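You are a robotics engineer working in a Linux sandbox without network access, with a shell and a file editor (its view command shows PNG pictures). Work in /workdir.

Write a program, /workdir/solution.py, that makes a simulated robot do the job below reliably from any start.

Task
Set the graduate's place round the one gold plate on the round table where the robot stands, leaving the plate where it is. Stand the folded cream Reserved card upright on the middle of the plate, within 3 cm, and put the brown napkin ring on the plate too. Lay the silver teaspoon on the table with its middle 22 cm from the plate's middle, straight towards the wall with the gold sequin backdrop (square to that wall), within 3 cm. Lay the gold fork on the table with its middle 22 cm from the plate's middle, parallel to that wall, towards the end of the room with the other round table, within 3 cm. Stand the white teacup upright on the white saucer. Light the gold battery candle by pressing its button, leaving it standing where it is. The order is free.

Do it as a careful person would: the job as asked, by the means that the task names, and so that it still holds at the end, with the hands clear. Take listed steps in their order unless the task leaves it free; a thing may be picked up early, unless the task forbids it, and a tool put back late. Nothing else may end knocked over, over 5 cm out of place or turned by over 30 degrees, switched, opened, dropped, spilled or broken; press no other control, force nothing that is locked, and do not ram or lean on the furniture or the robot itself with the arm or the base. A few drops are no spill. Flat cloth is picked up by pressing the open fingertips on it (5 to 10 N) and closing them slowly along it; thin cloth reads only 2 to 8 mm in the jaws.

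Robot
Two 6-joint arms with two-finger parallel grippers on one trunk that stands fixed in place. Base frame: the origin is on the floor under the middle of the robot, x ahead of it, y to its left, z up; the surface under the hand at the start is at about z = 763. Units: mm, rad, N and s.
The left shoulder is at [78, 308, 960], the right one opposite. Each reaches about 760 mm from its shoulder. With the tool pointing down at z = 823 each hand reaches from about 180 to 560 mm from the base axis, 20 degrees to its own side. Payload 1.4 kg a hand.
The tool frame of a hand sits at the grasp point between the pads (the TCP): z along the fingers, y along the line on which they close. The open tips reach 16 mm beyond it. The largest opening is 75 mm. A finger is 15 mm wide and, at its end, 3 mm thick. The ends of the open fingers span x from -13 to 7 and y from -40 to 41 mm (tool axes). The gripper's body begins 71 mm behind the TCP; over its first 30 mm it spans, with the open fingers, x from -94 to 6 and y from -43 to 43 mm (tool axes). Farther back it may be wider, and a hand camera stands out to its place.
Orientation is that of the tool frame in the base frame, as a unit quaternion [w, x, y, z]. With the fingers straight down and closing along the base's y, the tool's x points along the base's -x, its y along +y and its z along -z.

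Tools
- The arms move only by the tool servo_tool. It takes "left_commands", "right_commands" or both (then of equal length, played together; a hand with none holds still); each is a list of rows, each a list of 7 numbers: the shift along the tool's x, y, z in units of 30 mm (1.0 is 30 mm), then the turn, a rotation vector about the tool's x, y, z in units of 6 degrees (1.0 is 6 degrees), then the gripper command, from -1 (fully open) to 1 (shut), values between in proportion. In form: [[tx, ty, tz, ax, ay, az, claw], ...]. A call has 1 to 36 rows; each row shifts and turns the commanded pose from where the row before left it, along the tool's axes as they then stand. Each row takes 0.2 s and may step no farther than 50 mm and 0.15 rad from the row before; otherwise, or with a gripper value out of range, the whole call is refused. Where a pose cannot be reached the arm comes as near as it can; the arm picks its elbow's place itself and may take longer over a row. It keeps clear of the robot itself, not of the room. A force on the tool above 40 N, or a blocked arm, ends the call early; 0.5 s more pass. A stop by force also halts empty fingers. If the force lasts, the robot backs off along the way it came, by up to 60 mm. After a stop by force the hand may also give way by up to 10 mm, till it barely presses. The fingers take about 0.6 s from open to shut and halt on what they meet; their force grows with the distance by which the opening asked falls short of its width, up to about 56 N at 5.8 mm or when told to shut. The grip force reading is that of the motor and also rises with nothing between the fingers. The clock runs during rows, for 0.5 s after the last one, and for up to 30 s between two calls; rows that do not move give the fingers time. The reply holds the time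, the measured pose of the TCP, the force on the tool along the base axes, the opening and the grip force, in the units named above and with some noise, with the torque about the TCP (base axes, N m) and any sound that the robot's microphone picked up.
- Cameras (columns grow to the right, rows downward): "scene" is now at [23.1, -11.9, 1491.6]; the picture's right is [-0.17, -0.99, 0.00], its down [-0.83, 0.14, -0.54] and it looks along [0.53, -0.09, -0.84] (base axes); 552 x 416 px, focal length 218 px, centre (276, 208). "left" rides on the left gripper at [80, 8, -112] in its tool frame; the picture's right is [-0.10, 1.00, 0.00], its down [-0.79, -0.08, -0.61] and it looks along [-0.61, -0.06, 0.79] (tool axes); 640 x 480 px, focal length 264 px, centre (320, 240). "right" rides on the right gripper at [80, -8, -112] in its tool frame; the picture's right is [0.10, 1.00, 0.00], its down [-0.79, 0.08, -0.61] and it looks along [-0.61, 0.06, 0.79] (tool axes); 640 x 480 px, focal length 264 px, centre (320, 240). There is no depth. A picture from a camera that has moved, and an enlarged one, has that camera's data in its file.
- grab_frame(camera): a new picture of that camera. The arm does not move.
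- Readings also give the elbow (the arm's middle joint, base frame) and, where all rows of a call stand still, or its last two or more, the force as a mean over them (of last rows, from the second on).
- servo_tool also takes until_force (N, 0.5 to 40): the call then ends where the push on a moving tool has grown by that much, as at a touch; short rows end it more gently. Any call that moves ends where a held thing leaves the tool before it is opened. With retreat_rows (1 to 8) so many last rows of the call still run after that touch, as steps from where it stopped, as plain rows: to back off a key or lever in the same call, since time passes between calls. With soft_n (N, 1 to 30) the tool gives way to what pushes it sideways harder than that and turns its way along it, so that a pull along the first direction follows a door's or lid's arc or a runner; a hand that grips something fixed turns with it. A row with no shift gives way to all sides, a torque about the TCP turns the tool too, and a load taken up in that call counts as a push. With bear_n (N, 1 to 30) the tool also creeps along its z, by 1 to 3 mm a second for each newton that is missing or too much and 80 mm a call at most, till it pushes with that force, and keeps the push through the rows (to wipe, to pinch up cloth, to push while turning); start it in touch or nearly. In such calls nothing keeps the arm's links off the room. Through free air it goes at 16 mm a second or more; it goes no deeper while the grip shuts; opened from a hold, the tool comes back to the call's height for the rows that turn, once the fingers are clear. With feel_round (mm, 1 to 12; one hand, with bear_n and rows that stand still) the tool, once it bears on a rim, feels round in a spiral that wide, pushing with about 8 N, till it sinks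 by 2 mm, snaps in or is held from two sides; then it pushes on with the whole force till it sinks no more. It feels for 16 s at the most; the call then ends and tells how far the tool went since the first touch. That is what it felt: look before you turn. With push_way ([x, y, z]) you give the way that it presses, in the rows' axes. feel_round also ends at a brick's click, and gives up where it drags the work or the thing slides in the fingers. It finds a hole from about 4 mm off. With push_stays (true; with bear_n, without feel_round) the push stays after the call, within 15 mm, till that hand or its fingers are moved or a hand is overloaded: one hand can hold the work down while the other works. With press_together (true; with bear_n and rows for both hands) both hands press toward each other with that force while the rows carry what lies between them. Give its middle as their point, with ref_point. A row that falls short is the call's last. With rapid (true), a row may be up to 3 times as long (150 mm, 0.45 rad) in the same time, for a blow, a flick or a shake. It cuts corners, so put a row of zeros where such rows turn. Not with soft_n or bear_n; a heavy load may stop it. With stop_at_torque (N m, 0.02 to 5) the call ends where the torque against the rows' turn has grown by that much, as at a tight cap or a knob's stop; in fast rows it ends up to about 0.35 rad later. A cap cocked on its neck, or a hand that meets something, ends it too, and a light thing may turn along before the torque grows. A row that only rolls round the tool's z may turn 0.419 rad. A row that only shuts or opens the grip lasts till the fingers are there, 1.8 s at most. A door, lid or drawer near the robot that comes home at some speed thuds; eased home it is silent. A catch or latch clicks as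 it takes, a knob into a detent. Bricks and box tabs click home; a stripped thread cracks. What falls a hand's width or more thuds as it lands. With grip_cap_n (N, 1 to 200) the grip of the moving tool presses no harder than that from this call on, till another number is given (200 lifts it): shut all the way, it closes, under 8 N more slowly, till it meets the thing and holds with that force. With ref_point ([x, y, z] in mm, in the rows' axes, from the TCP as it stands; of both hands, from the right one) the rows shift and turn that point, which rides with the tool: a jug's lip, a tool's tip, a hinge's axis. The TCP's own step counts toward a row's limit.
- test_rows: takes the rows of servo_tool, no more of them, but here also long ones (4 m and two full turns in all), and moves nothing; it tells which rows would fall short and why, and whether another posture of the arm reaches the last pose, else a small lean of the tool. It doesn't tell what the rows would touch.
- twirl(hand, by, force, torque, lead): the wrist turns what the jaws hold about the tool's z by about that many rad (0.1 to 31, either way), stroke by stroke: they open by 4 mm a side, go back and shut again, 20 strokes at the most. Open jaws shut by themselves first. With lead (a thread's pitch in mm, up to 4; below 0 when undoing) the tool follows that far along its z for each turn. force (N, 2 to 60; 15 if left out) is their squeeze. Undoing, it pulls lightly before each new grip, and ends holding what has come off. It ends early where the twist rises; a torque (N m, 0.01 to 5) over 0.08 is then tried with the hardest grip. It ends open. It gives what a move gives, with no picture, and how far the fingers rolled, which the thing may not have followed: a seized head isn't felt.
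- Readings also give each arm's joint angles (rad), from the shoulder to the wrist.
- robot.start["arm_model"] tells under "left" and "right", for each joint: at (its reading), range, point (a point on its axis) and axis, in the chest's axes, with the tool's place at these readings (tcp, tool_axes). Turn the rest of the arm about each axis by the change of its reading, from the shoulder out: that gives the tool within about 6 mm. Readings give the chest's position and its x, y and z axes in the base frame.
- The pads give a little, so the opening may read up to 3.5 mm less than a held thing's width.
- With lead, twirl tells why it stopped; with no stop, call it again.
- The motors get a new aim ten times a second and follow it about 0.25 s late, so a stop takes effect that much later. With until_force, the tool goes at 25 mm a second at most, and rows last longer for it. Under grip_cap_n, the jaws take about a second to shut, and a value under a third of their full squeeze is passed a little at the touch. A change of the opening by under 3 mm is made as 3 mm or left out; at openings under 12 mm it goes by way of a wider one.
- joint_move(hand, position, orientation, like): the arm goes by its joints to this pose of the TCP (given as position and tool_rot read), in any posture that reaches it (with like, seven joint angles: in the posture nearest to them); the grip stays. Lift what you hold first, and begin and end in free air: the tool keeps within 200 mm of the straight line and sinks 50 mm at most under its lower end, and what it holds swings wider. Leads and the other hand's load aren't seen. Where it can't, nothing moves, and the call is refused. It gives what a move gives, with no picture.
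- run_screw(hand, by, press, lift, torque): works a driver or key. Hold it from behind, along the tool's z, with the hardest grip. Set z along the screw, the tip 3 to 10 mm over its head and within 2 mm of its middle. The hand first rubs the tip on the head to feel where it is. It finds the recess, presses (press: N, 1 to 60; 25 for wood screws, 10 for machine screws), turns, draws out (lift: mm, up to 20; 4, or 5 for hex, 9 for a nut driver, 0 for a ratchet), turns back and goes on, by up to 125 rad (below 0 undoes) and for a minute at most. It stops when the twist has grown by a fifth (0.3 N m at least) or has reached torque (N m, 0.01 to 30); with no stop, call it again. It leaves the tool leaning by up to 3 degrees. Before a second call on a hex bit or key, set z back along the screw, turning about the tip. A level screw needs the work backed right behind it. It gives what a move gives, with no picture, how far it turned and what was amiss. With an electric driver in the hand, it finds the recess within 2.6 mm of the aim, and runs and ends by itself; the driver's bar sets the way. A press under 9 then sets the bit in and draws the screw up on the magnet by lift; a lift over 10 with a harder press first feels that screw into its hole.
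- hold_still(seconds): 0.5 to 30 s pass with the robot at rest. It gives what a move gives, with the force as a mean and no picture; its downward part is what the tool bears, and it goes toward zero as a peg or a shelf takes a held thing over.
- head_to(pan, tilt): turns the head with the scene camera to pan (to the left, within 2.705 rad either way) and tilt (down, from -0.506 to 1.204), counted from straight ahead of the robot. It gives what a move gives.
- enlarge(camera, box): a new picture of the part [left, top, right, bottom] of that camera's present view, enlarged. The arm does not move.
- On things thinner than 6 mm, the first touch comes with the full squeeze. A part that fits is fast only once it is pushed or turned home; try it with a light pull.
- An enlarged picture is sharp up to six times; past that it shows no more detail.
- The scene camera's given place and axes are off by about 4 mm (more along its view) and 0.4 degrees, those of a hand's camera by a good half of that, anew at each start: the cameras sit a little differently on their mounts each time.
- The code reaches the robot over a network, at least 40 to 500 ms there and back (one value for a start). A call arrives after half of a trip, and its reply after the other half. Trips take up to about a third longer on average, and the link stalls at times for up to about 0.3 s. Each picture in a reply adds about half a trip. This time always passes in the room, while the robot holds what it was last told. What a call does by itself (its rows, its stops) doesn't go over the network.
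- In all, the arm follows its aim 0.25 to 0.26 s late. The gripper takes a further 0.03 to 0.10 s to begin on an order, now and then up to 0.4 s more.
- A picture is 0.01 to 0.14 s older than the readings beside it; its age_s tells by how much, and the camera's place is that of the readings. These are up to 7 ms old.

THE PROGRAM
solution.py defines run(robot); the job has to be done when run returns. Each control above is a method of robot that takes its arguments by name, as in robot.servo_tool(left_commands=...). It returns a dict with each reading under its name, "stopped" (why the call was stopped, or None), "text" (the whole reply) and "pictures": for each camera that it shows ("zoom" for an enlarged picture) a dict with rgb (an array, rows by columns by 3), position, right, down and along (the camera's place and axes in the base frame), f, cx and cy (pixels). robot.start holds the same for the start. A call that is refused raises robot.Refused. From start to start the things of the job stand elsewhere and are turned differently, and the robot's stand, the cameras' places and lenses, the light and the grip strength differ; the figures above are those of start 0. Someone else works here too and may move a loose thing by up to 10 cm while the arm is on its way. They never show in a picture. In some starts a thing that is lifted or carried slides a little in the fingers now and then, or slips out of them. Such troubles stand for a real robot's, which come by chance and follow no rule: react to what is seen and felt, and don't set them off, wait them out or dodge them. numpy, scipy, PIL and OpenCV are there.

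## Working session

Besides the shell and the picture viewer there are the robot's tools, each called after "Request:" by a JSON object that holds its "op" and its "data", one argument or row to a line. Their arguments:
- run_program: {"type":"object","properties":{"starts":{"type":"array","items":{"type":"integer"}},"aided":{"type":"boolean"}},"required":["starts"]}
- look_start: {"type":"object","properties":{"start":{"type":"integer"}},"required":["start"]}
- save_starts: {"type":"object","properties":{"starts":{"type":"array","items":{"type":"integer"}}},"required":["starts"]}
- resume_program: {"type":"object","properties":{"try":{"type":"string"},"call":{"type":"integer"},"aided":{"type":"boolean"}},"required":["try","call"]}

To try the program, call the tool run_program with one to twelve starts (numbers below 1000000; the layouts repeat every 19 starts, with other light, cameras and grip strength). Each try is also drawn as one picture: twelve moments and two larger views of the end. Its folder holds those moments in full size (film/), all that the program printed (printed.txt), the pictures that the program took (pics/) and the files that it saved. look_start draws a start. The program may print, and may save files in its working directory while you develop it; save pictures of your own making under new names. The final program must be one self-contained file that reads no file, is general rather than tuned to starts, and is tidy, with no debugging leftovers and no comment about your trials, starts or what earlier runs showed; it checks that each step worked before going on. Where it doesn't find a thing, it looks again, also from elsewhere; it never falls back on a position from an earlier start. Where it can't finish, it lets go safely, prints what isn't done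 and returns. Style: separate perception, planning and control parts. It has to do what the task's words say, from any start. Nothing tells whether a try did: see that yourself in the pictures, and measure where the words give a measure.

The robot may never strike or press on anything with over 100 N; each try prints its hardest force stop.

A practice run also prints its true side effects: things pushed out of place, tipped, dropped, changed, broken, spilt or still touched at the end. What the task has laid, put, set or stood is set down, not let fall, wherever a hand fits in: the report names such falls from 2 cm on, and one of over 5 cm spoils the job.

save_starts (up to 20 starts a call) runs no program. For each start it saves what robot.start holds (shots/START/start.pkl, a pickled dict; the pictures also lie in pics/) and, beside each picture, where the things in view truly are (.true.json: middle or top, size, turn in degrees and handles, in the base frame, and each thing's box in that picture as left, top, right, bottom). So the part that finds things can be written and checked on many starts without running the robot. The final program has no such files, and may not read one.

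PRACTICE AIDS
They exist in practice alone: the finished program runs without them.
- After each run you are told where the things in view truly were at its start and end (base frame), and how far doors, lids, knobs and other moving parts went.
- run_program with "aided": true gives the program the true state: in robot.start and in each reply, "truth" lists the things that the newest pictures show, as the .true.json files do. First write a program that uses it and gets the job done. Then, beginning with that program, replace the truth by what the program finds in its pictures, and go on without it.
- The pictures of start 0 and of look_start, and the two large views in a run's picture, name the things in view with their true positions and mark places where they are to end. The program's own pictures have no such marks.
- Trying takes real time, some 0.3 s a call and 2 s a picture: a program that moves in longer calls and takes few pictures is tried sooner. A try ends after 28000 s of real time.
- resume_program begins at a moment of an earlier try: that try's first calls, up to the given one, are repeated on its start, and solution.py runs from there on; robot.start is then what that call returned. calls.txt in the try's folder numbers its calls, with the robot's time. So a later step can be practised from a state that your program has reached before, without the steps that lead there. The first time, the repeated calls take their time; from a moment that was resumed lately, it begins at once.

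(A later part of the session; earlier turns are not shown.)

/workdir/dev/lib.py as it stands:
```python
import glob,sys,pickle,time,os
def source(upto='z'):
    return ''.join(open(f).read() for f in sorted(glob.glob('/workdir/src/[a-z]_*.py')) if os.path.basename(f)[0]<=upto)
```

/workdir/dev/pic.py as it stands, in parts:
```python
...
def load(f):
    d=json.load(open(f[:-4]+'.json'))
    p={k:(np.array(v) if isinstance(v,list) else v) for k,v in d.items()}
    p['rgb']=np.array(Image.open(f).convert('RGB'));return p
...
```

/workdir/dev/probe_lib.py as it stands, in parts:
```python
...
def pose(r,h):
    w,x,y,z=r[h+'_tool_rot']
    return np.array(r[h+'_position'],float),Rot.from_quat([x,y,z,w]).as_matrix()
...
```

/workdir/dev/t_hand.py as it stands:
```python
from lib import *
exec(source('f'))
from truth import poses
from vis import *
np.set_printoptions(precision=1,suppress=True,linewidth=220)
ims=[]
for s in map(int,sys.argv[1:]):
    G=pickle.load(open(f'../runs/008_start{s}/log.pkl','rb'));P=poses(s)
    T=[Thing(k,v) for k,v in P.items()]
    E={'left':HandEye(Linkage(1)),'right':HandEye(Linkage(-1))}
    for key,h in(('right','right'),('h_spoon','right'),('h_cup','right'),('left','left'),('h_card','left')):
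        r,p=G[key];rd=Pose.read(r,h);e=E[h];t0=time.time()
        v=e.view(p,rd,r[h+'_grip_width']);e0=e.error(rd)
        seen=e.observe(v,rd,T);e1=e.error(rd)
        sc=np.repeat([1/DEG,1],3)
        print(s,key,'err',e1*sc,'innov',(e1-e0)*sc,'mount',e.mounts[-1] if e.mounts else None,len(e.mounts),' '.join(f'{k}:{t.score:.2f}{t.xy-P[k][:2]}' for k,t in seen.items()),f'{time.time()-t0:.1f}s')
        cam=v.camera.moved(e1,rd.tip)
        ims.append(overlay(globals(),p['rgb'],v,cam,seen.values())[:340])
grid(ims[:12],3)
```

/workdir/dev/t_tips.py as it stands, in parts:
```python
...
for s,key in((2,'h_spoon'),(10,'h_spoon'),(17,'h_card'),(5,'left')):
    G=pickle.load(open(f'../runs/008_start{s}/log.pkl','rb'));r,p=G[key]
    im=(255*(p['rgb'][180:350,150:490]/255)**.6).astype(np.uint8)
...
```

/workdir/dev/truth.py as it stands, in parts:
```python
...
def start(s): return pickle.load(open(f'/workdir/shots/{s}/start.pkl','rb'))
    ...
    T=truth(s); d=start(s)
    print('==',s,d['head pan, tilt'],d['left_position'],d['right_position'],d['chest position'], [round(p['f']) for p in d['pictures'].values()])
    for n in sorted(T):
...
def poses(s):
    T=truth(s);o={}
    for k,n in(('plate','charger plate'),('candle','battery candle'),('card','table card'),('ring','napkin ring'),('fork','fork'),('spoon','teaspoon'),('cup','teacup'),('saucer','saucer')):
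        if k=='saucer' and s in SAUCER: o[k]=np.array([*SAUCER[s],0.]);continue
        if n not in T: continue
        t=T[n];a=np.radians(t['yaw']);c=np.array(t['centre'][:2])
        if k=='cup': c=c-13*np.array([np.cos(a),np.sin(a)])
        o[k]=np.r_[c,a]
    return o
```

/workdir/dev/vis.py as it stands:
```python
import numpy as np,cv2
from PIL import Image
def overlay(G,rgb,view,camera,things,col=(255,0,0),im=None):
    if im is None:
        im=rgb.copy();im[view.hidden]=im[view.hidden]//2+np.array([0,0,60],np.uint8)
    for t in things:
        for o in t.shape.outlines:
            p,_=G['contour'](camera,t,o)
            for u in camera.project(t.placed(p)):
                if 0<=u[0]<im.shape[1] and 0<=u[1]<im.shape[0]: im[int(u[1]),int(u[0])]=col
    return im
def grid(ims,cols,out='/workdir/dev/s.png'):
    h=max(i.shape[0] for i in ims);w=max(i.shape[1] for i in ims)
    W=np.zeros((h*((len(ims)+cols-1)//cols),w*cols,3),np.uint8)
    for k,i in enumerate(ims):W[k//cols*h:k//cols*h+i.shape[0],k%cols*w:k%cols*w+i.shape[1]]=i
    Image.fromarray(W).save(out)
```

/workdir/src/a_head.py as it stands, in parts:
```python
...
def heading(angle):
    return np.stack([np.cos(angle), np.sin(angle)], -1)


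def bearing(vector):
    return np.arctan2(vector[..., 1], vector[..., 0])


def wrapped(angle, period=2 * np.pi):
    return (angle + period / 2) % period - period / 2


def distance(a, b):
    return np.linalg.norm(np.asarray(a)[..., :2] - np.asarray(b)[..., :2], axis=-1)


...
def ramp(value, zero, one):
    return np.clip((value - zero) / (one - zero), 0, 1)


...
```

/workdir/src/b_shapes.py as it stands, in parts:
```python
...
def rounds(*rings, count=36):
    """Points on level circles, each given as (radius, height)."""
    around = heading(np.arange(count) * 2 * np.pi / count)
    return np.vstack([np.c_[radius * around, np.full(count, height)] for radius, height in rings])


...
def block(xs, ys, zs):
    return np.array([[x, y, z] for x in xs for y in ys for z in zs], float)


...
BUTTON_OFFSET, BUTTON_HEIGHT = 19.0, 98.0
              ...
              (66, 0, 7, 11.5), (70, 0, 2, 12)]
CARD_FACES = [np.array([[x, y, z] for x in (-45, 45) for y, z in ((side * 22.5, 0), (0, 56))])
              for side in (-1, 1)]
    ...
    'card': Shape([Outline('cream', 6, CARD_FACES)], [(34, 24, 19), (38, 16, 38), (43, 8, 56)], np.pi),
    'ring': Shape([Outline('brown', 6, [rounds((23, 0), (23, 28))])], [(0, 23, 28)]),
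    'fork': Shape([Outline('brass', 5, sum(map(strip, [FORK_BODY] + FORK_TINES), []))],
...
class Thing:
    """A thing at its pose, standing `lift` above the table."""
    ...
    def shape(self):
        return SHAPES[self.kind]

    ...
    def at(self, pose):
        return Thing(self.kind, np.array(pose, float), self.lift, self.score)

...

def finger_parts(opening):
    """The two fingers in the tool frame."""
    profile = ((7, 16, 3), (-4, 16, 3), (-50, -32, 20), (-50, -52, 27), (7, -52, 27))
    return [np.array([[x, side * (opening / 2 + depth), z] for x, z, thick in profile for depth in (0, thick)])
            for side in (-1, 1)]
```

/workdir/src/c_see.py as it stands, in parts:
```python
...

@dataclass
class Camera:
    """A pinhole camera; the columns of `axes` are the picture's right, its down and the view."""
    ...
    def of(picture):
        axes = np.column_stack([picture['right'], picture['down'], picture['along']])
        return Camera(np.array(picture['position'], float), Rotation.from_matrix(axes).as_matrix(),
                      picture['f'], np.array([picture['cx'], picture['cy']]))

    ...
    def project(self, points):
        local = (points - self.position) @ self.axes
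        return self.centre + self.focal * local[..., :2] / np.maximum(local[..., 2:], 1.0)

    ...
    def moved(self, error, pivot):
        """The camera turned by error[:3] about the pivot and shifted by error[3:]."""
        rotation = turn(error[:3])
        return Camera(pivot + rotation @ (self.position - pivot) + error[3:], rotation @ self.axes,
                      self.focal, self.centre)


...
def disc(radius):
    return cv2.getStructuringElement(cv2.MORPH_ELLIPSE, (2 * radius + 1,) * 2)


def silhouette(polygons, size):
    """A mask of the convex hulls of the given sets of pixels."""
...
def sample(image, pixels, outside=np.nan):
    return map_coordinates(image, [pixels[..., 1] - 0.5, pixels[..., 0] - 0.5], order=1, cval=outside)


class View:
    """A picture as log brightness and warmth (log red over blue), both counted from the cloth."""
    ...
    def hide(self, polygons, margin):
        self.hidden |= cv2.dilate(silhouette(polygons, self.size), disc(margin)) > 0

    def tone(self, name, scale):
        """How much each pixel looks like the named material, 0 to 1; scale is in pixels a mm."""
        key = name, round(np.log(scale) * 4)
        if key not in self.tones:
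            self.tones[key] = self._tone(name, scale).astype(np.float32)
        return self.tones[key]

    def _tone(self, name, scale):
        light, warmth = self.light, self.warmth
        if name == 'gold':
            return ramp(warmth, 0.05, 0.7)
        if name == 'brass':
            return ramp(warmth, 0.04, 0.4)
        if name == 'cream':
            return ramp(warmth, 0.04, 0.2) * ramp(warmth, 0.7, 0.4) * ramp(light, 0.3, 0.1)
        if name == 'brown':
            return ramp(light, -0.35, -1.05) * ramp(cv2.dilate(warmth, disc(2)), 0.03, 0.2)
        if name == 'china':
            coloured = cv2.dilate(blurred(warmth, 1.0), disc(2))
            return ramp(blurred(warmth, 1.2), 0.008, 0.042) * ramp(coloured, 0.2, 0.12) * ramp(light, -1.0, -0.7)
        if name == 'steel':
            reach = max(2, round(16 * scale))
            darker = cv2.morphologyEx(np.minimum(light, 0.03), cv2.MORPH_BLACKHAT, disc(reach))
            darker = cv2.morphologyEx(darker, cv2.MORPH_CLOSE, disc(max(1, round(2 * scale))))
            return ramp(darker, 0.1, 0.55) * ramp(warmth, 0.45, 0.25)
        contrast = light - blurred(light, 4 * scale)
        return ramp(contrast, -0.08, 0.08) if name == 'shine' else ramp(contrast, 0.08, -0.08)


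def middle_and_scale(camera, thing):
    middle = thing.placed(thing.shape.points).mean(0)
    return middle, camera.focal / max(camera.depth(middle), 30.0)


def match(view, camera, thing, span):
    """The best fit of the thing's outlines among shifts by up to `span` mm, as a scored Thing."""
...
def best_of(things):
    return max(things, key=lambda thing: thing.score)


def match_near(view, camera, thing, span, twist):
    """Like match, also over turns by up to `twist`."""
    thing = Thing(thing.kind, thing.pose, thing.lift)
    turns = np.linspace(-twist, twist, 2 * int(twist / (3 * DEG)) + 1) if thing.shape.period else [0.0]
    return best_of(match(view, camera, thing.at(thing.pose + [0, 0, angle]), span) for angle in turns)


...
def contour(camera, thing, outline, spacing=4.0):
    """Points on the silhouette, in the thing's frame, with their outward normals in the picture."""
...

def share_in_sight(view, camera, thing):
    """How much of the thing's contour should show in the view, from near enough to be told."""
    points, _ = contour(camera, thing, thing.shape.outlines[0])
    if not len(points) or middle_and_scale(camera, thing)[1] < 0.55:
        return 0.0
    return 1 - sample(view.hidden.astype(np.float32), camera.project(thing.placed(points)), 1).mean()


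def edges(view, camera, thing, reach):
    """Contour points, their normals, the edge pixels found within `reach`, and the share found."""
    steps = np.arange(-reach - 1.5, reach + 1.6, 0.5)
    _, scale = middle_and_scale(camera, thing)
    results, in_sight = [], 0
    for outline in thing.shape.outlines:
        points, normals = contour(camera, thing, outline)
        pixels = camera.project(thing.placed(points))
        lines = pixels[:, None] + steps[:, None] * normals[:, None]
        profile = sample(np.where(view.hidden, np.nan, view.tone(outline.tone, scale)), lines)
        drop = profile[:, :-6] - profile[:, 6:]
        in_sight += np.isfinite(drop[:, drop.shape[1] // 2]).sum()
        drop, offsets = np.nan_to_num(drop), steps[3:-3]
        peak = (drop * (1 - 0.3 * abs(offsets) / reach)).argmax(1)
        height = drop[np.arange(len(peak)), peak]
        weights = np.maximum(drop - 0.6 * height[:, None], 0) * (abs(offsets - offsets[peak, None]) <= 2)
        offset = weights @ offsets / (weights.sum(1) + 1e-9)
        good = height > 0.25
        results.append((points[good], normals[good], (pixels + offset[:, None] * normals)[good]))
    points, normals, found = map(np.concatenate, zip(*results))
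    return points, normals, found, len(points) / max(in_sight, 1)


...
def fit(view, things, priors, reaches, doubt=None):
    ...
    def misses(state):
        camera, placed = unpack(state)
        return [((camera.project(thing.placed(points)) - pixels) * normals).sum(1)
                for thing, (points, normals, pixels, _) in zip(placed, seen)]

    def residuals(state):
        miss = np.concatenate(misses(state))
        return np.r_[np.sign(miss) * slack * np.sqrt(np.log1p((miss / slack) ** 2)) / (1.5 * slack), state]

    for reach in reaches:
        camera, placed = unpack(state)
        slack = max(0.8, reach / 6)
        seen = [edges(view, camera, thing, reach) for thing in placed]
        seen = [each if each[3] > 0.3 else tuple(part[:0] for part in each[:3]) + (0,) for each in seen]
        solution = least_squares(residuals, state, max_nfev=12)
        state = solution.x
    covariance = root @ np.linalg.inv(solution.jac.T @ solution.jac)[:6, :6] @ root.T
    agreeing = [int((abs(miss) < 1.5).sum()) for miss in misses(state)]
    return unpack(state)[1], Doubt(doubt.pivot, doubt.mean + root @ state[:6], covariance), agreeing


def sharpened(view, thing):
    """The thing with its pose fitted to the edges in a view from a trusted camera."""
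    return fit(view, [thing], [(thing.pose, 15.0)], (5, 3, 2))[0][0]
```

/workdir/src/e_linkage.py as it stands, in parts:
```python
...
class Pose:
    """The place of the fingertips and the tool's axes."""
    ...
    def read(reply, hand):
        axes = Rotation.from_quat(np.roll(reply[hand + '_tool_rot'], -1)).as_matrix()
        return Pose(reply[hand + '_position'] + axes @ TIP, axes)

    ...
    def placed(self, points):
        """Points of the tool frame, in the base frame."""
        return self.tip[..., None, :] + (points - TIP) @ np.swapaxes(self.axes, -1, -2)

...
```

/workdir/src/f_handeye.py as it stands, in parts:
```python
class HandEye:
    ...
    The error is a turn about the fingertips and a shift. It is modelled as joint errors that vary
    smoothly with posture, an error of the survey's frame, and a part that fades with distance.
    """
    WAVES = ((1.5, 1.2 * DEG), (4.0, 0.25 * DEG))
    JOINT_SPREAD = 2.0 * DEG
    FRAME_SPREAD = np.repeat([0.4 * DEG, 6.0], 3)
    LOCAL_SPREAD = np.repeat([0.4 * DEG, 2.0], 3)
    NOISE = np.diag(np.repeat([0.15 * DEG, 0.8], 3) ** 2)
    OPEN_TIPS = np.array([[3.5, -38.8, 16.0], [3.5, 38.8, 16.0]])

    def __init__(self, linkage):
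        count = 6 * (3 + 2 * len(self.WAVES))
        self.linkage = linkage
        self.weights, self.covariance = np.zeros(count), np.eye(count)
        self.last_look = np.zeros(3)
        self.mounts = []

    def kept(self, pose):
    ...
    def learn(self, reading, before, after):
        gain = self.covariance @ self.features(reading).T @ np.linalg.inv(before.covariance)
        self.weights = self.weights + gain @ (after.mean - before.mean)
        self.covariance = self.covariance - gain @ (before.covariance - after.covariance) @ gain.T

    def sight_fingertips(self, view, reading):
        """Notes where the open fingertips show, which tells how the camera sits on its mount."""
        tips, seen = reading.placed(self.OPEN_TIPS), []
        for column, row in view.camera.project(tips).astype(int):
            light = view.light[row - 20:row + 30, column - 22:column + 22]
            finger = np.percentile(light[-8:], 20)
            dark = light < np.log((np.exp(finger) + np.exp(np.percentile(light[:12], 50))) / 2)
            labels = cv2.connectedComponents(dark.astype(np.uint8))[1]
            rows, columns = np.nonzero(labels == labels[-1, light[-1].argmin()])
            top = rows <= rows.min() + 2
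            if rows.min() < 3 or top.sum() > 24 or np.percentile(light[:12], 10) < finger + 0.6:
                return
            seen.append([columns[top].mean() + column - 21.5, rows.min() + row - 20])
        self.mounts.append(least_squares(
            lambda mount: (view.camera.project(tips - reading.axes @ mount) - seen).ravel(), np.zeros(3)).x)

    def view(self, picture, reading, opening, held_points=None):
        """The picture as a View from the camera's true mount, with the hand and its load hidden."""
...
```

View /workdir/dev/s.png

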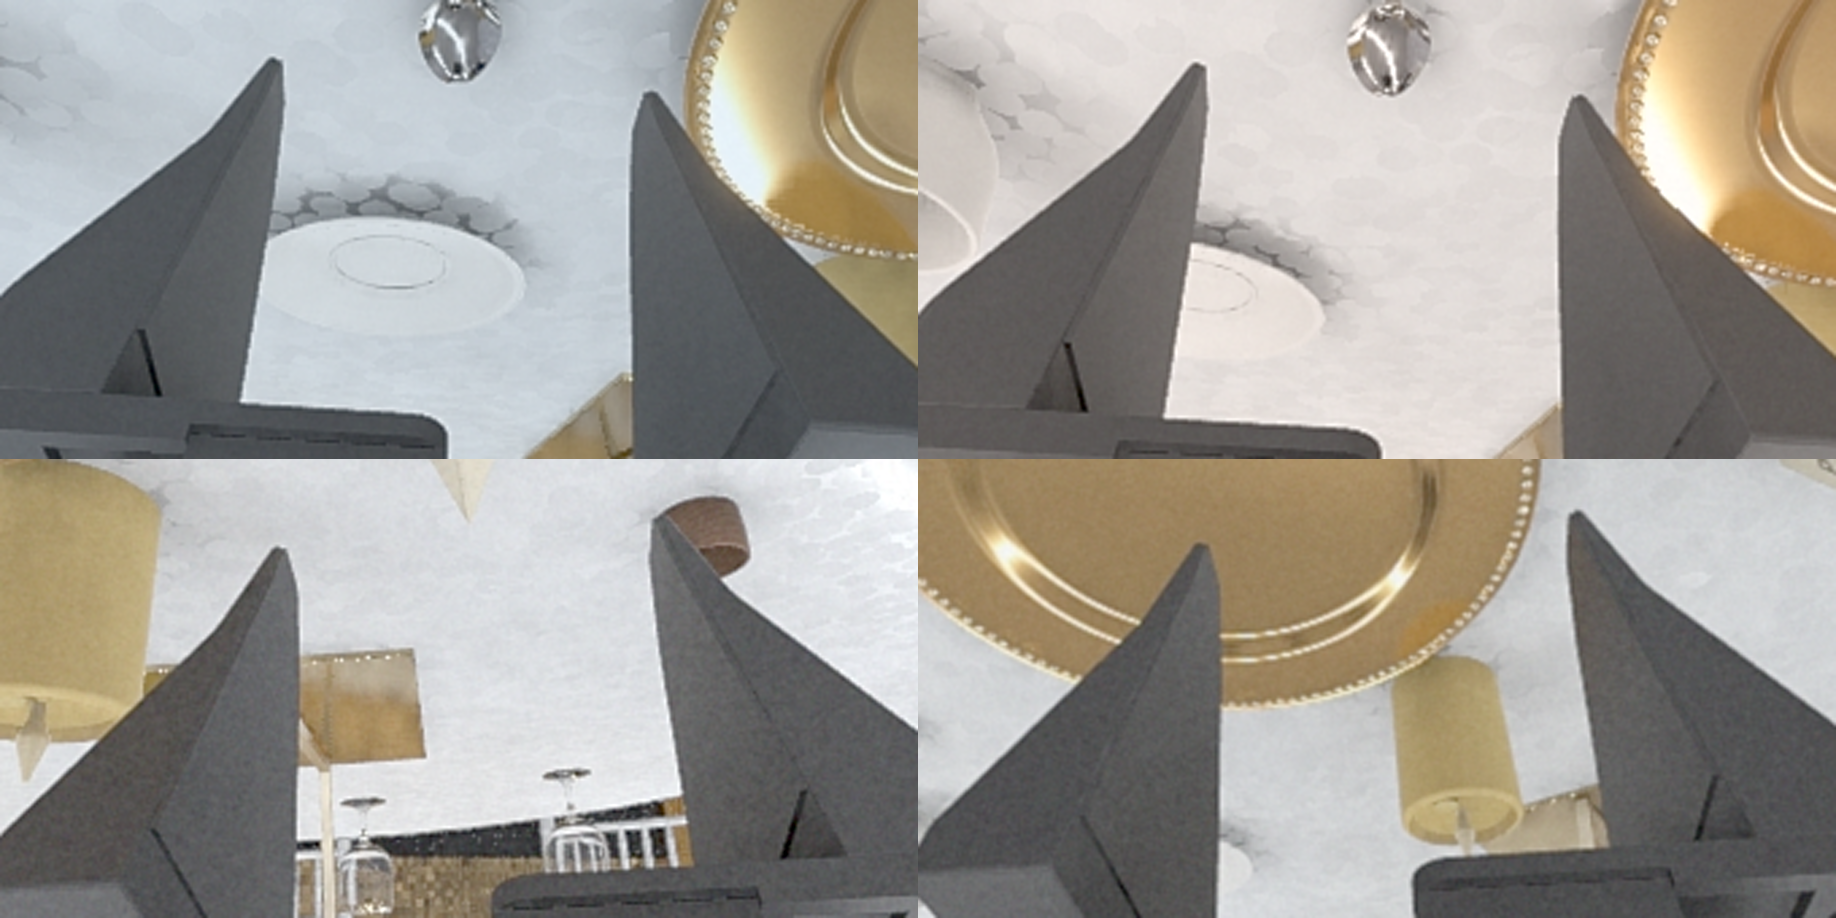

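```bash
cd /workdir && python3 - <<'EOF'
p='/workdir/src/c_see.py';s=open(p).read()
a=s.index('def edges(view');b=s.index('@dataclass\nclass Doubt')
s=s[:a]+'''def steepest_drop(image, pixels, normals, reach):
    """Where the image falls most along each normal, and by how much (NaN where out of sight)."""
    steps = np.arange(-reach - 1.5, reach + 1.6, 0.5)
    profile = sample(image, pixels[:, None] + steps[:, None] * normals[:, None])
    drop, offsets = profile[:, :-6] - profile[:, 6:], steps[3:-3]
    unseen, drop = np.isnan(drop[:, len(offsets) // 2]), np.nan_to_num(drop)
    peak = (drop * (1 - 0.3 * abs(offsets) / reach)).argmax(1)
    height = drop[np.arange(len(peak)), peak]
    weights = np.maximum(drop - 0.6 * height[:, None], 0) * (abs(offsets - offsets[peak, None]) <= 2)
    offset = weights @ offsets / (weights.sum(1) + 1e-9)
    return pixels + offset[:, None] * normals, np.where(unseen, np.nan, height)


def edges(view, camera, thing, reach):
    """Contour points, their normals and the edge pixels found for them; none if most are missing."""
    _, scale = middle_and_scale(camera, thing)
    results = []
    for outline in thing.shape.outlines:
        points, normals = contour(camera, thing, outline)
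        image = np.where(view.hidden, np.nan, view.tone(outline.tone, scale))
        results.append((points, normals, *steepest_drop(image, camera.project(thing.placed(points)), normals, reach)))
    points, normals, found, height = map(np.concatenate, zip(*results))
    good = height > 0.25
    good &= good.sum() > 0.3 * np.isfinite(height).sum()
    return points[good], normals[good], found[good]


'''+s[b:]
s=s.replace("for thing, (points, normals, pixels, _) in zip(placed, seen)]","for thing, (points, normals, pixels) in zip(placed, seen)]")
s=s.replace('''        seen = [edges(view, camera, thing, reach) for thing in placed]
        seen = [each if each[3] > 0.3 else tuple(part[:0] for part in each[:3]) + (0,) for each in seen]
''','''        seen = [edges(view, camera, thing, min(reach, 6) if thing.score else reach) for thing in placed]
''')
s=s.replace("return ramp(light, -0.35, -1.05) * ramp(","return ramp(np.exp(light), 0.85, 0.4) * ramp(")
open(p,'w').write(s)
EOF
cd dev && cat > t_tips2.py <<'EOF'
from lib import *
exec(source('f'))
from truth import start
from vis import *
np.set_printoptions(precision=1,suppress=True,linewidth=220)
D=[]
for s in range(19):
    d=start(s)
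    for h in('left','right'):D.append(((s,h),Pose.read(d,h),d['pictures'][h]))
for s in(2,3,5,8,10,13,14,17):
    G=pickle.load(open(f'../runs/008_start{s}/log.pkl','rb'))
    for key,h in(('right','right'),('h_spoon','right'),('h_cup','right'),('left','left'),('h_card','left')):
        D.append(((s,h),Pose.read(G[key][0],h),G[key][1]))
D=[(k,rd,Camera.of(p),-np.minimum(np.exp(View(p).light),1)) for k,rd,p in D]
keys=sorted({d[0] for d in D})
def segs(g):
    return np.array([[[g[0],37.5,-15],[g[1],37.5,8]],[[7,g[2],12],[7,g[3],0]],[[7,g[4],-8],[7,g[5],-32]]])
def geom(g,rd,cam):
    S=segs(g);S=np.concatenate([S,(S*[1,-1,1])[:,::-1]])
    pts=rd.placed(np.linspace(S[:,0],S[:,1],10,axis=1).reshape(-1,3));px=cam.project(pts).reshape(6,10,2)
    t=px[:,-1]-px[:,0];n=np.repeat(np.c_[t[:,1],-t[:,0]]/np.linalg.norm(t,axis=1)[:,None],10,0)
    return pts,n
g=np.array([-36,-12,42,45,49,66.]);M={k:np.zeros(3) for k in keys}
for reach in(14,10,6,4,3):
    obs=[]
    for k,rd,cam,im in D:
        pts,n=geom(g,rd,cam);f,h=steepest_drop(im,cam.project(pts-rd.axes@M[k]),n,reach);obs.append((f,n,h>.15))
    def res1(g,m,i):
        k,rd,cam,im=D[i];f,n,ok=obs[i];return dot(cam.project(geom(g,rd,cam)[0]-rd.axes@m)-f,n)[ok]
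    for it in range(2):
        for k in keys:M[k]=least_squares(lambda m:np.concatenate([res1(g,m,i) for i in range(len(D)) if D[i][0]==k]+[m*.1]),M[k],loss='cauchy').x
        mean=np.mean(list(M.values()),0)
        for k in keys:M[k]=M[k]-mean
        r=least_squares(lambda g:np.concatenate([res1(g,M[D[i][0]],i) for i in range(len(D))]),g,loss='cauchy');g=r.x
    print(reach,g,mean,np.median(abs(r.fun)).round(2),len(r.fun)/len(D))
print(np.std(list(M.values()),0))
for k in keys:
    if k[0] in(2,3,10,17):print(k,[least_squares(lambda m:res1(g,m,i),M[k],loss='cauchy').x.round(1).tolist() for i in range(len(D)) if D[i][0]==k])
EOF
python3 t_tips2.py
```

```text
14 [-25.6 -11.7  39.4  41.5  39.6  49.2] [0.  0.2 0.1] 0.47 51.61538461538461
10 [-27.7 -11.5  39.6  41.8  42.9  51.5] [0.  0.2 0. ] 0.45 58.717948717948715
6 [-27.7 -11.5  39.6  41.8  42.4  51.7] [ 0.   0.2 -0. ] 0.42 58.53846153846154
4 [-27.7 -11.5  39.6  41.8  42.5  51.7] [ 0.   0.2 -0. ] 0.43 58.282051282051285
3 [-27.7 -11.5  39.6  41.8  42.5  51.7] [ 0.   0.2 -0. ] 0.42 58.12820512820513
[2.1 1.7 2.2]
(2, 'left') [[2.2, 0.7, -0.7], [2.7, 0.2, -1.0], [2.6, -0.7, -1.3]]
(2, 'right') [[1.1, 0.6, -1.0], [0.3, 0.2, -1.0], [0.4, 0.4, -1.0], [1.2, 0.5, -1.3]]
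(3, 'left') [[-2.9, -2.0, 4.6], [-2.4, -2.0, 4.4], [-2.6, -2.2, 4.9]]
(3, 'right') [[-1.5, 2.0, 0.6], [-1.4, 1.0, 0.8], [-1.6, 1.9, 1.4], [-1.1, 2.6, 0.7]]
(10, 'left') [[1.9, -2.6, -1.7], [1.9, -2.5, -2.5], [2.2, -2.5, -2.2]]
(10, 'right') [[2.1, -2.6, 1.5], [2.0, -2.2, 1.4], [1.9, -2.7, 0.8], [2.0, -3.1, 0.2]]
(17, 'left') [[0.7, -1.5, 1.2], [0.7, -1.5, 0.9], [1.0, -1.6, 1.3]]
(17, 'right') [[-0.2, -0.9, -1.4], [-0.6, -1.6, -1.1], [-1.0, -1.1, -2.2], [-0.0, -0.8, -1.4]]
```

```bash
cd /workdir && python3 - <<'EOF'
p='/workdir/src/f_handeye.py';s=open(p).read()
s=s.replace("    OPEN_TIPS = np.array([[3.5, -38.8, 16.0], [3.5, 38.8, 16.0]])\n","")
a=s.index('    def sight_fingertips');
s=s[:a]+'''    def sight_fingers(self, view, reading):
        """Notes from the open fingers' edges how the camera sits on its mount."""
        ends = np.concatenate([OPEN_FINGER_EDGES, (OPEN_FINGER_EDGES * [1, -1, 1])[:, ::-1]])
        points = reading.placed(np.linspace(ends[:, 0], ends[:, 1], 10, axis=1).reshape(-1, 3))
        sides = np.diff(view.camera.project(reading.placed(ends.reshape(-1, 3))), axis=0)[::2]
        normals = np.repeat(heading(bearing(sides) - np.pi / 2), 10, axis=0)
        darkness, mount = -np.minimum(np.exp(view.light), 1), np.zeros(3)

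        def pixels(mount):
            return view.camera.project(points - reading.axes @ mount)

        for reach in (14, 7, 3):
            found, height = steepest_drop(darkness, pixels(mount), normals, reach)
            good = height > 0.15
            if good.mean() < 0.6:
                return
            mount = least_squares(lambda mount: dot(pixels(mount) - found, normals)[good], mount, loss='cauchy').x
        self.mounts.append(mount)

    def view(self, picture, reading, opening, held_points=None):
        """The picture as a View from the camera's true mount, with the hand and its load hidden."""
        view = View(picture)
        if opening > 74:
            self.sight_fingers(view, reading)
        if self.mounts:
            view.camera.position += reading.axes @ np.median(self.mounts, axis=0)
        parts = finger_parts(opening) + [block((-94, 7), (-70, 70), (-70, -62))]
        parts += [] if held_points is None else [held_points]
        view.hide([view.camera.project(reading.placed(part)) for part in parts], 6)
        view.hidden[335:] = True
        return view

    def observe(self, view, reading, things):
        """Updates the error from the things in view; returns those that were seen, as they lie now."""
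        doubt = self.doubt(reading)
        camera = view.camera.moved(doubt.mean, doubt.pivot)
        turn_spread, shift_spread = np.sqrt(np.diag(doubt.covariance).reshape(2, 3).sum(1))
        found, priors = [], []
        for thing in things:
            share = share_in_sight(view, camera, thing)
            away = np.linalg.norm(middle_and_scale(camera, thing)[0] - camera.position)
            slack = 6 + 2 * (shift_spread + turn_spread * away)
            if thing.kind == 'plate' and share > 0.1 and turn_spread < 2.5 * DEG:
                found.append(Thing(thing.kind, thing.pose))
                priors.append((thing.pose, 1.5))
            elif share > 0.3:
                best = match_near(view, camera, thing, 10 + slack, 9 * DEG)
                if best.score > 0.7 * share * thing.shape.least_score:
                    found.append(best)
                    priors.append((thing.pose, 3.0 if distance(best.xy, thing.xy) < slack else 15.0))
        if not found:
            return {}
        fitted, after, agreeing = fit(view, found, priors, (16, 10, 6, 4, 3), doubt)
        self.learn(reading, doubt, after)
        return {thing.kind: thing for thing, count in zip(fitted, agreeing) if count >= 12}


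'''
open(p,'w').write(s)
p='/workdir/src/b_shapes.py';s=open(p).read()
s=s.replace('''

def finger_parts''','''OPEN_FINGER_EDGES = np.array([[[-27.7, 37.5, -15], [-11.5, 37.5, 8]], [[7, 39.6, 12], [7, 41.8, 0]],
                              [[7, 42.5, -8], [7, 51.7, -32]]])


def finger_parts''')
s=s.replace("((7, 16, 3), (-4, 16, 3), (-50, -32, 20), (-50, -52, 27), (7, -52, 27))","((7, 16, 2.5), (-4, 16, 2.5), (-46, -32, 15), (-46, -52, 24), (7, -52, 24))")
open(p,'w').write(s)
EOF
cd dev && python3 t_hand.py 2 10 14 17 | sed 's/mount.*\] [0-9] / /'
```

```text
2 right err [ 2.2 -1.9 -1.5 -3.1  2.   1.6] innov [ 2.2 -1.9 -1.5 -3.1  2.   1.6]  plate:0.43[-0.4  0.4] candle:0.48[0.9 0.6] spoon:0.19[-1.1 -0.4] saucer:0.57[ 1.6 -0.3] 0.2s
2 h_spoon err [ 1.5 -2.6 -1.2  1.9 -0.7  1. ] innov [ 0.5 -0.   0.1  2.2 -1.3 -1.5]  plate:0.00[ 0.1 -0.5] candle:0.20[10.1  5.8] spoon:0.58[-0.2  0.2] cup:0.63[-2.   1.8] saucer:0.63[0.2 0.5] 0.3s
2 h_cup err [ 0.9 -3.1 -0.4  1.1 -2.7  2.4] innov [ 0.2 -0.1  0.1 -0.7 -0.3 -2.4]  cup:0.60[-1.1  0.2] saucer:0.61[1.8 0.3] 0.1s
2 left err [ 0.4 -1.5  3.  -3.  -1.9 -1. ] innov [ 0.4 -1.5  3.  -3.  -1.9 -1. ]  plate:0.67[-0.5 -0.9] candle:0.37[ 1.9 -0.1] card:0.66[-1.4  0.4] ring:0.42[2.2 1.3] spoon:0.29[-1.4 -0.7] 0.2s
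2 h_card err [-0.5 -1.2  2.7 -2.9 -3.3  1.7] innov [-0.2  0.1 -0.3 -0.7 -1.7  1.3]  candle:0.60[ 0.8 -0.3] card:0.81[-2.8 -1.1] ring:0.69[2.4 0.8] fork:0.26[-0.4  0.7] 0.2s
10 right err [-1.4 -1.1 -2.5 -0.  -2.6  1.6] innov [-1.4 -1.1 -2.5 -0.  -2.6  1.6]  plate:0.44[ 0.3 -0.5] candle:0.50[-0.3 -0.2] card:0.50[0.2 0.6] spoon:0.21[ 0.6 -2.1] saucer:0.24[-0.4  1.7] 0.3s
10 h_spoon err [-0.9 -0.1 -2.5 -0.5 -1.   1.2] innov [ 0.6  0.2  0.1  1.5  2.  -0.3]  plate:0.00[ 0.1 -0.2] candle:0.17[7.6 7.1] spoon:0.54[ 0.8 -1.1] cup:0.62[-0.7 -0.7] saucer:0.27[-1.7  2.2] 0.3s
10 h_cup err [ 0.4 -0.3 -2.8  1.3  0.8 -0.5] innov [ 0.6  0.  -0.2  1.7  0.9 -1.9]  cup:0.63[ 0.1 -0.6] saucer:0.55[-1.3  0.7] 0.1s
10 left err [ 2.7  0.8 -2.5  0.8 10.5 -3. ] innov [ 2.7  0.8 -2.5  0.8 10.5 -3. ]  plate:0.44[-0.9 -0.2] candle:0.30[-0.1  0.3] card:0.76[-1.7  0.6] ring:0.57[2.4 1.9] spoon:0.24[-0.3 -2.6] 0.3s
10 h_card err [ 2.8  2.  -2.4 -1.5  5.1 -5.1] innov [-0.1  0.6 -0.5  1.  -4.3 -1. ]  candle:0.38[0.9 0.6] card:0.84[-1.6 -0.3] fork:0.64[ 0.1 -0.4] saucer:0.17[-0.5  1.3] 0.2s
14 right err [-0.9  2.4  0.7 -3.7 -6.6 -0.7] innov [-0.9  2.4  0.7 -3.7 -6.6 -0.7]  plate:0.28[-0.8 -0.1] candle:0.59[0.1 0. ] saucer:0.55[ 0.1 -0.9] 0.2s
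14 h_spoon err [ 1.6  2.5  1.1 -0.9  9.2 -3.8] innov [ 1.1  0.3  0.4  4.9 10.1 -2.5]  plate:0.00[-0.2 -0.5] spoon:0.50[-0.5  0. ] cup:0.44[ 0.2 -0.6] saucer:0.34[-1.1  1.1] 0.2s
14 h_cup err [  2.2   2.7   1.2   2.1  11.6 -10.6] innov [ 0.6  0.6 -0.5 -3.2  0.8 -3.3]  cup:0.49[1.1 0.1] saucer:0.36[-0.5  0.2] 0.1s
14 left err [ 1.  -1.9 -2.5 -3.8 -3.8  1.3] innov [ 1.  -1.9 -2.5 -3.8 -3.8  1.3]  plate:0.60[-1.  -1.3] candle:0.55[ 1.  -0.9] card:0.73[-0.8  1.3] ring:0.76[1.9 1.9] spoon:0.27[-0.9 -1.1] 0.3s
14 h_card err [ 2.  -0.5 -2.2 -3.3 -3.7  5.4] innov [ 0.1  0.6 -0.4 -1.9  0.1  3.3]  candle:0.61[ 1.1 -0.7] card:0.78[-0.8 -0.7] ring:0.68[1.9 0.3] fork:0.24[-2.4  0.8] 0.2s
17 right err [-3.6  3.1  3.3 -1.9 -9.8 -2. ] innov [-3.6  3.1  3.3 -1.9 -9.8 -2. ]  plate:0.24[-0.8  0.3] candle:0.43[ 1.1 -0. ] spoon:0.20[-1.6 -0. ] saucer:0.56[ 0.1 -0. ] 0.2s
17 h_spoon err [-0.6  4.3  5.1 -5.5  5.3 -5.8] innov [ 1.1  0.2  2.1  1.2  9.7 -2.5]  plate:0.00[ 0.7 -0.9] spoon:0.51[-1.8  0.4] cup:0.48[0.6 4.1] saucer:0.18[-2.2 -1. ] 0.3s
17 h_cup err [  0.9   5.5   3.6   0.3  10.8 -15.2] innov [ 0.6  0.6 -1.  -2.  -0.1 -4.4]  spoon:0.26[-1.1 -2.3] cup:0.52[1.3 0.1] saucer:0.63[-0.8  1.8] 0.2s
17 left err [ 2.1  0.1  0.2  0.9  6.8 -2.5] innov [ 2.1  0.1  0.2  0.9  6.8 -2.5]  plate:0.62[-0.6 -0.4] candle:0.40[0.5 0.5] card:0.73[-1.3  0.6] ring:0.50[2.1 1.3] spoon:0.33[-0.8 -1.7] 0.3s
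17 h_card err [ 1.3  0.9  0.3 -1.1  3.1 -4.2] innov [-0.5  0.3 -0.2  0.4 -3.6 -0.7]  candle:0.56[0.8 0.6] card:0.83[-2.  -0.4] 0.1s
```

```bash
cd /workdir && python3 - <<'EOF'
p='/workdir/src/c_see.py';s=open(p).read()
a=s.index('def share_in_sight');b=s.index('def steepest_drop')
s=s[:a]+'''def in_sight(view, camera, thing):
    """For points along the thing's contour, whether they should show in the view."""
    points, _ = contour(camera, thing, thing.shape.outlines[0])
    if not len(points) or middle_and_scale(camera, thing)[1] < 0.55:
        return np.zeros(1, bool)
    return sample(view.hidden.astype(np.float32), camera.project(thing.placed(points)), 1) < 0.5


'''+s[b:]
open(p,'w').write(s)
p='/workdir/src/f_handeye.py';s=open(p).read()
s=s.replace("share = share_in_sight(view, camera, thing)","shown = in_sight(view, camera, thing)")
s=s.replace("share > 0.1 and","shown.sum() > 30 and").replace("elif share > 0.3:","elif shown.mean() > 0.45:").replace("0.7 * share *","0.8 * shown.mean() *")
open(p,'w').write(s)
p='/workdir/src/b_shapes.py';s=open(p).read()
s=s.replace("rounds((23, 0), (23, 28))","rounds((22.6, 0.5), (22.6, 27.5))")
open(p,'w').write(s)
EOF
cd dev && cat > t_cup.py <<'EOF'
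from lib import *
exec(source('f'))
from truth import poses
from vis import *
ims=[]
for s in(2,3,5,8,10,13,14,17):
    G=pickle.load(open(f'../runs/008_start{s}/log.pkl','rb'));p=G['teacup'];v=View(p);P=poses(s)
    t=sharpened(v,match_near(v,v.camera,Thing('cup',P['cup']),25,0))
    c=v.camera.project(t.placed(np.array([0,0,40.]))).astype(int)
    im=p['rgb'].copy()
    H=np.array([[42,0,54],[54,0,56],[65,0,50],[69,0,40],[64,0,28],[50,0,20],[34,0,17.]])
    for u in v.camera.project(t.placed(H)):cv2.circle(im,tuple(u.astype(int).tolist()),1,(255,0,0),-1)
    im=np.pad(im,((130,130),(130,130),(0,0)))[c[1]+10:c[1]+250,c[0]+10:c[0]+250]
    ims.append(cv2.resize(im,None,fx=2,fy=2,interpolation=cv2.INTER_CUBIC))
grid(ims,4)
EOF
python3 t_cup.py
```

```text
(no output)
```

View /workdir/dev/s.png

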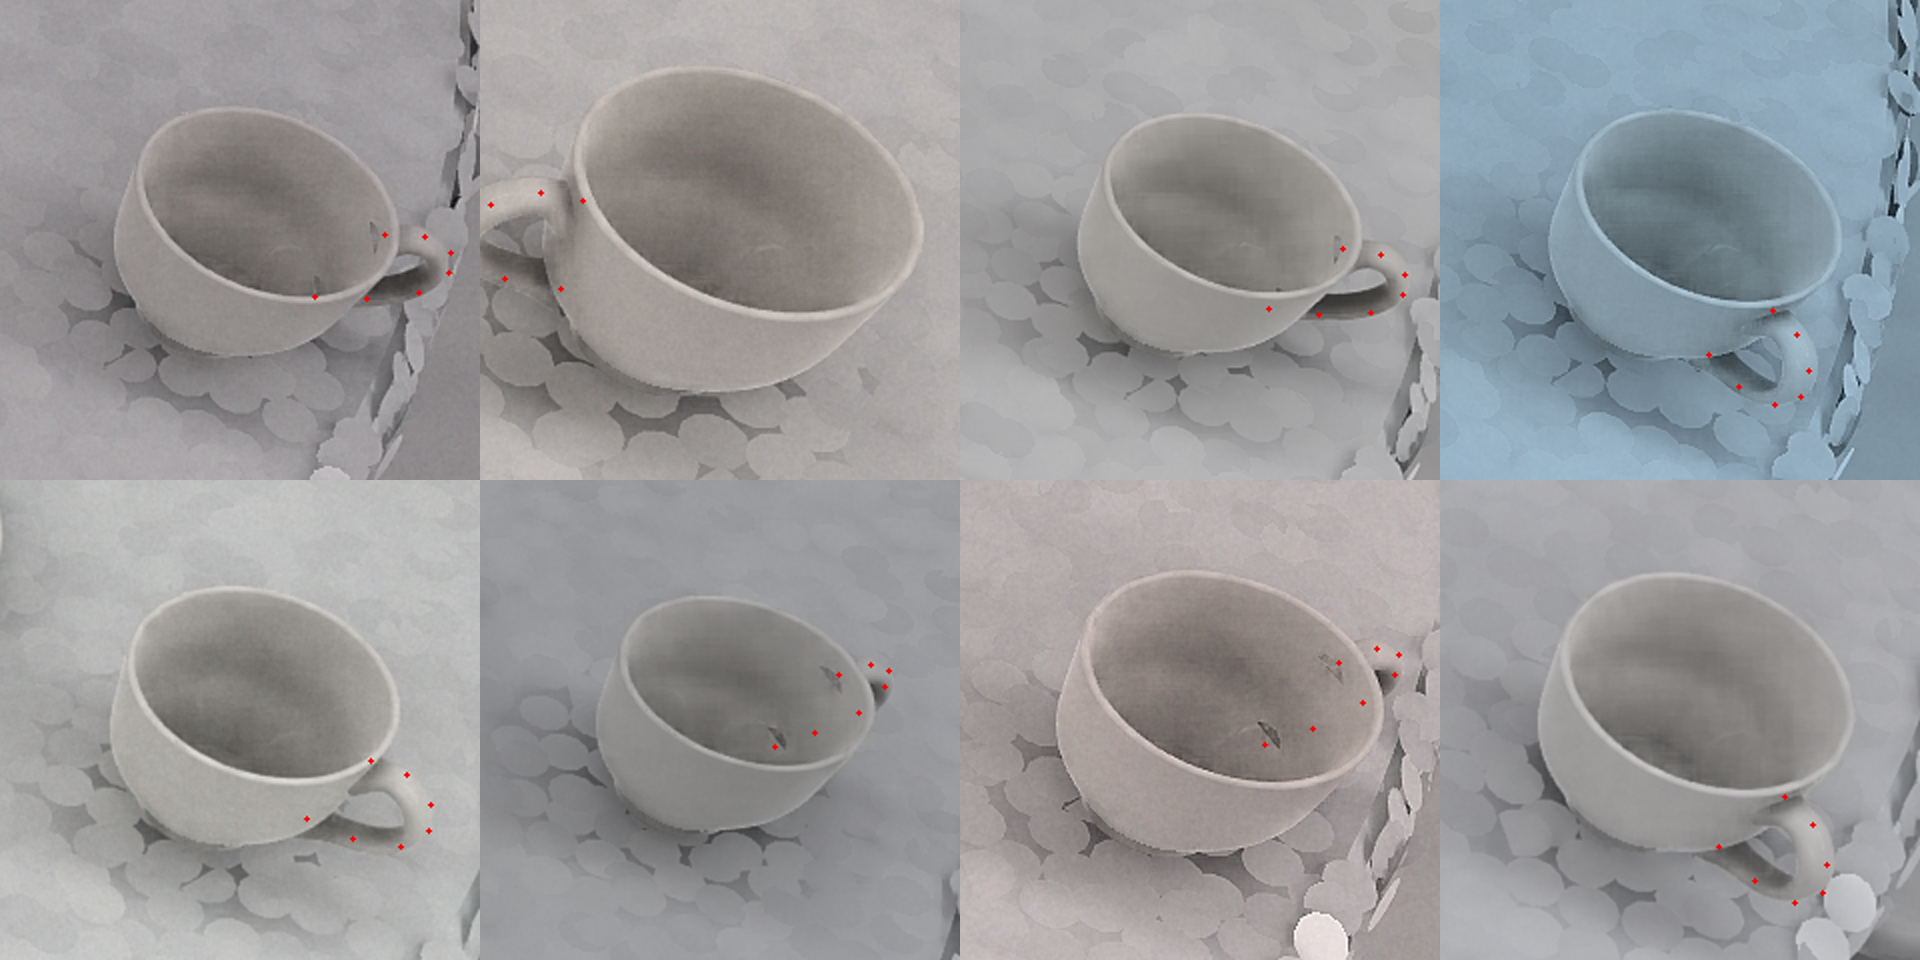

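```bash
cd /workdir && python3 - <<'EOF'
p='/workdir/src/c_see.py';s=open(p).read()
s=s.rstrip('\n')+'''


def with_handle(view, cup):
    """The cup, turned so that its yaw points to its handle."""
    project = view.camera.project
    body = cv2.dilate(silhouette([project(cup.placed(cup.shape.points))], view.size), disc(2)).astype(np.float32)
    china = view.tone('china', middle_and_scale(view.camera, cup)[1])
    line = densely([CUP_HANDLE[index:index + 2] for index in range(len(CUP_HANDLE) - 1)], 2)

    def evidence(cup):
        pixels = project(cup.placed(line))
        beside = np.maximum(*(sample(china, project(cup.placed(line * [1.1, 0, 1] + [0, side, 0])), 0)
                              for side in (-12, 12)))
        shows = 1 - sample(body, pixels, 1)
        return shows @ (sample(china, pixels, 0) - 0.5 * beside - 0.15) / np.sqrt(shows.sum() + 1)

    return max((cup.at([*cup.xy, yaw]) for yaw in np.arange(-np.pi, np.pi, 4 * DEG)), key=evidence)


def with_button(view, candle):
    """The candle, turned so that its yaw points to its button, or None if that does not show."""
    button = best_of(match(view, view.camera, Thing('button', np.r_[candle.xy + BUTTON_OFFSET * heading(yaw), 0]), 2.5)
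                     for yaw in np.arange(-np.pi, np.pi, 12 * DEG))
    return candle.at([*candle.xy, bearing(button.xy - candle.xy)]) if button.score > button.shape.least_score else None


'''
open(p,'w').write(s)
p='/workdir/src/b_shapes.py';s=open(p).read()
s=s.replace('''@dataclass
class Outline''','''def densely(parts, spacing):
    """Points about `spacing` apart that fill the lines between each part's corners."""
    points = []
    for part in parts:
        steps = int(np.ptp(part, axis=0).max() / spacing) + 2
        points += [part, np.linspace(part[:, None], part[None], steps).reshape(-1, 3)]
    points = np.vstack(points)
    return points[np.unique(np.round(points / spacing), axis=0, return_index=True)[1]]


@dataclass
class Outline''')
s=s.replace("CARD_FACES =","""CUP_HANDLE = np.array([[45, 0, 50], [54, 0, 52], [62, 0, 48], [65, 0, 39], [61, 0, 29], [50, 0, 22], [36, 0, 18.0]])
CARD_FACES =""")
open(p,'w').write(s)
EOF
cd dev && cat > t_cup.py <<'EOF'
from lib import *
exec(source('f').replace("    return candle.at([*candle.xy, bear","    print('   btn',round(button.score,2),(button.xy-candle.xy).round(1),end=' ')\n    return candle.at([*candle.xy, bear"))
from truth import poses
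for s in(2,3,5,8,10,13,14,17):
    G=pickle.load(open(f'../runs/008_start{s}/log.pkl','rb'));P=poses(s);o=[]
    for k in('teacup','R'):
        v=View(G[k]);t=sharpened(v,match_near(v,v.camera,Thing('cup',P['cup']),25,0));o.append(round(wrapped(with_handle(v,t).pose[2]-P['cup'][2])/DEG))
    v=View(G['battery candle']);t=sharpened(v,match_near(v,v.camera,Thing('candle',P['candle']),25,0));b=with_button(v,t)
    print(s,round(P['cup'][2]/DEG),o,b and round(b.pose[2]/DEG),end=' | ')
    for k,n in(('spoon','teaspoon'),('fork','fork'),('ring','napkin ring'),('card','table card')):
        v=View(G[n]);t=match_near(v,v.camera,Thing(k,P[k]),25,.1);print(k,round(t.score,2),end=' ')
    print()
EOF
python3 t_cup.py
```

```text
   btn 0.77 [-19.5  -0.3] 2 -116 [-4, 0] -179 | spoon 0.55 fork 0.73 ring 0.88 card 0.89 
   btn 0.86 [-21.    0.4] 3 71 [1, 1] 179 | spoon 0.51 fork 0.72 ring 0.93 card 0.9 
   btn 0.79 [-19.9   0.3] 5 -125 [-3, -3] 179 | spoon 0.54 fork 0.72 ring 0.89 card 0.89 
   btn 0.76 [-19.4  -0.3] 8 -178 [-2, 2] -179 | spoon 0.6 fork 0.77 ring 0.93 card 0.91 
   btn 0.78 [-19.   0.] 10 -149 [1, 1] 180 | spoon 0.52 fork 0.71 ring 0.91 card 0.89 
   btn 0.77 [-18.5   0.4] 13 -91 [3, -1] 179 | spoon 0.61 fork 0.72 ring 0.89 card 0.89 
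   btn 0.79 [-19.3  -0.1] 14 -88 [4, 0] -180 | spoon 0.57 fork 0.71 ring 0.88 card 0.86 
   btn 0.77 [-19.  -0.] 17 -174 [2, 2] -180 | spoon 0.54 fork 0.74 ring 0.88 card 0.89 
```

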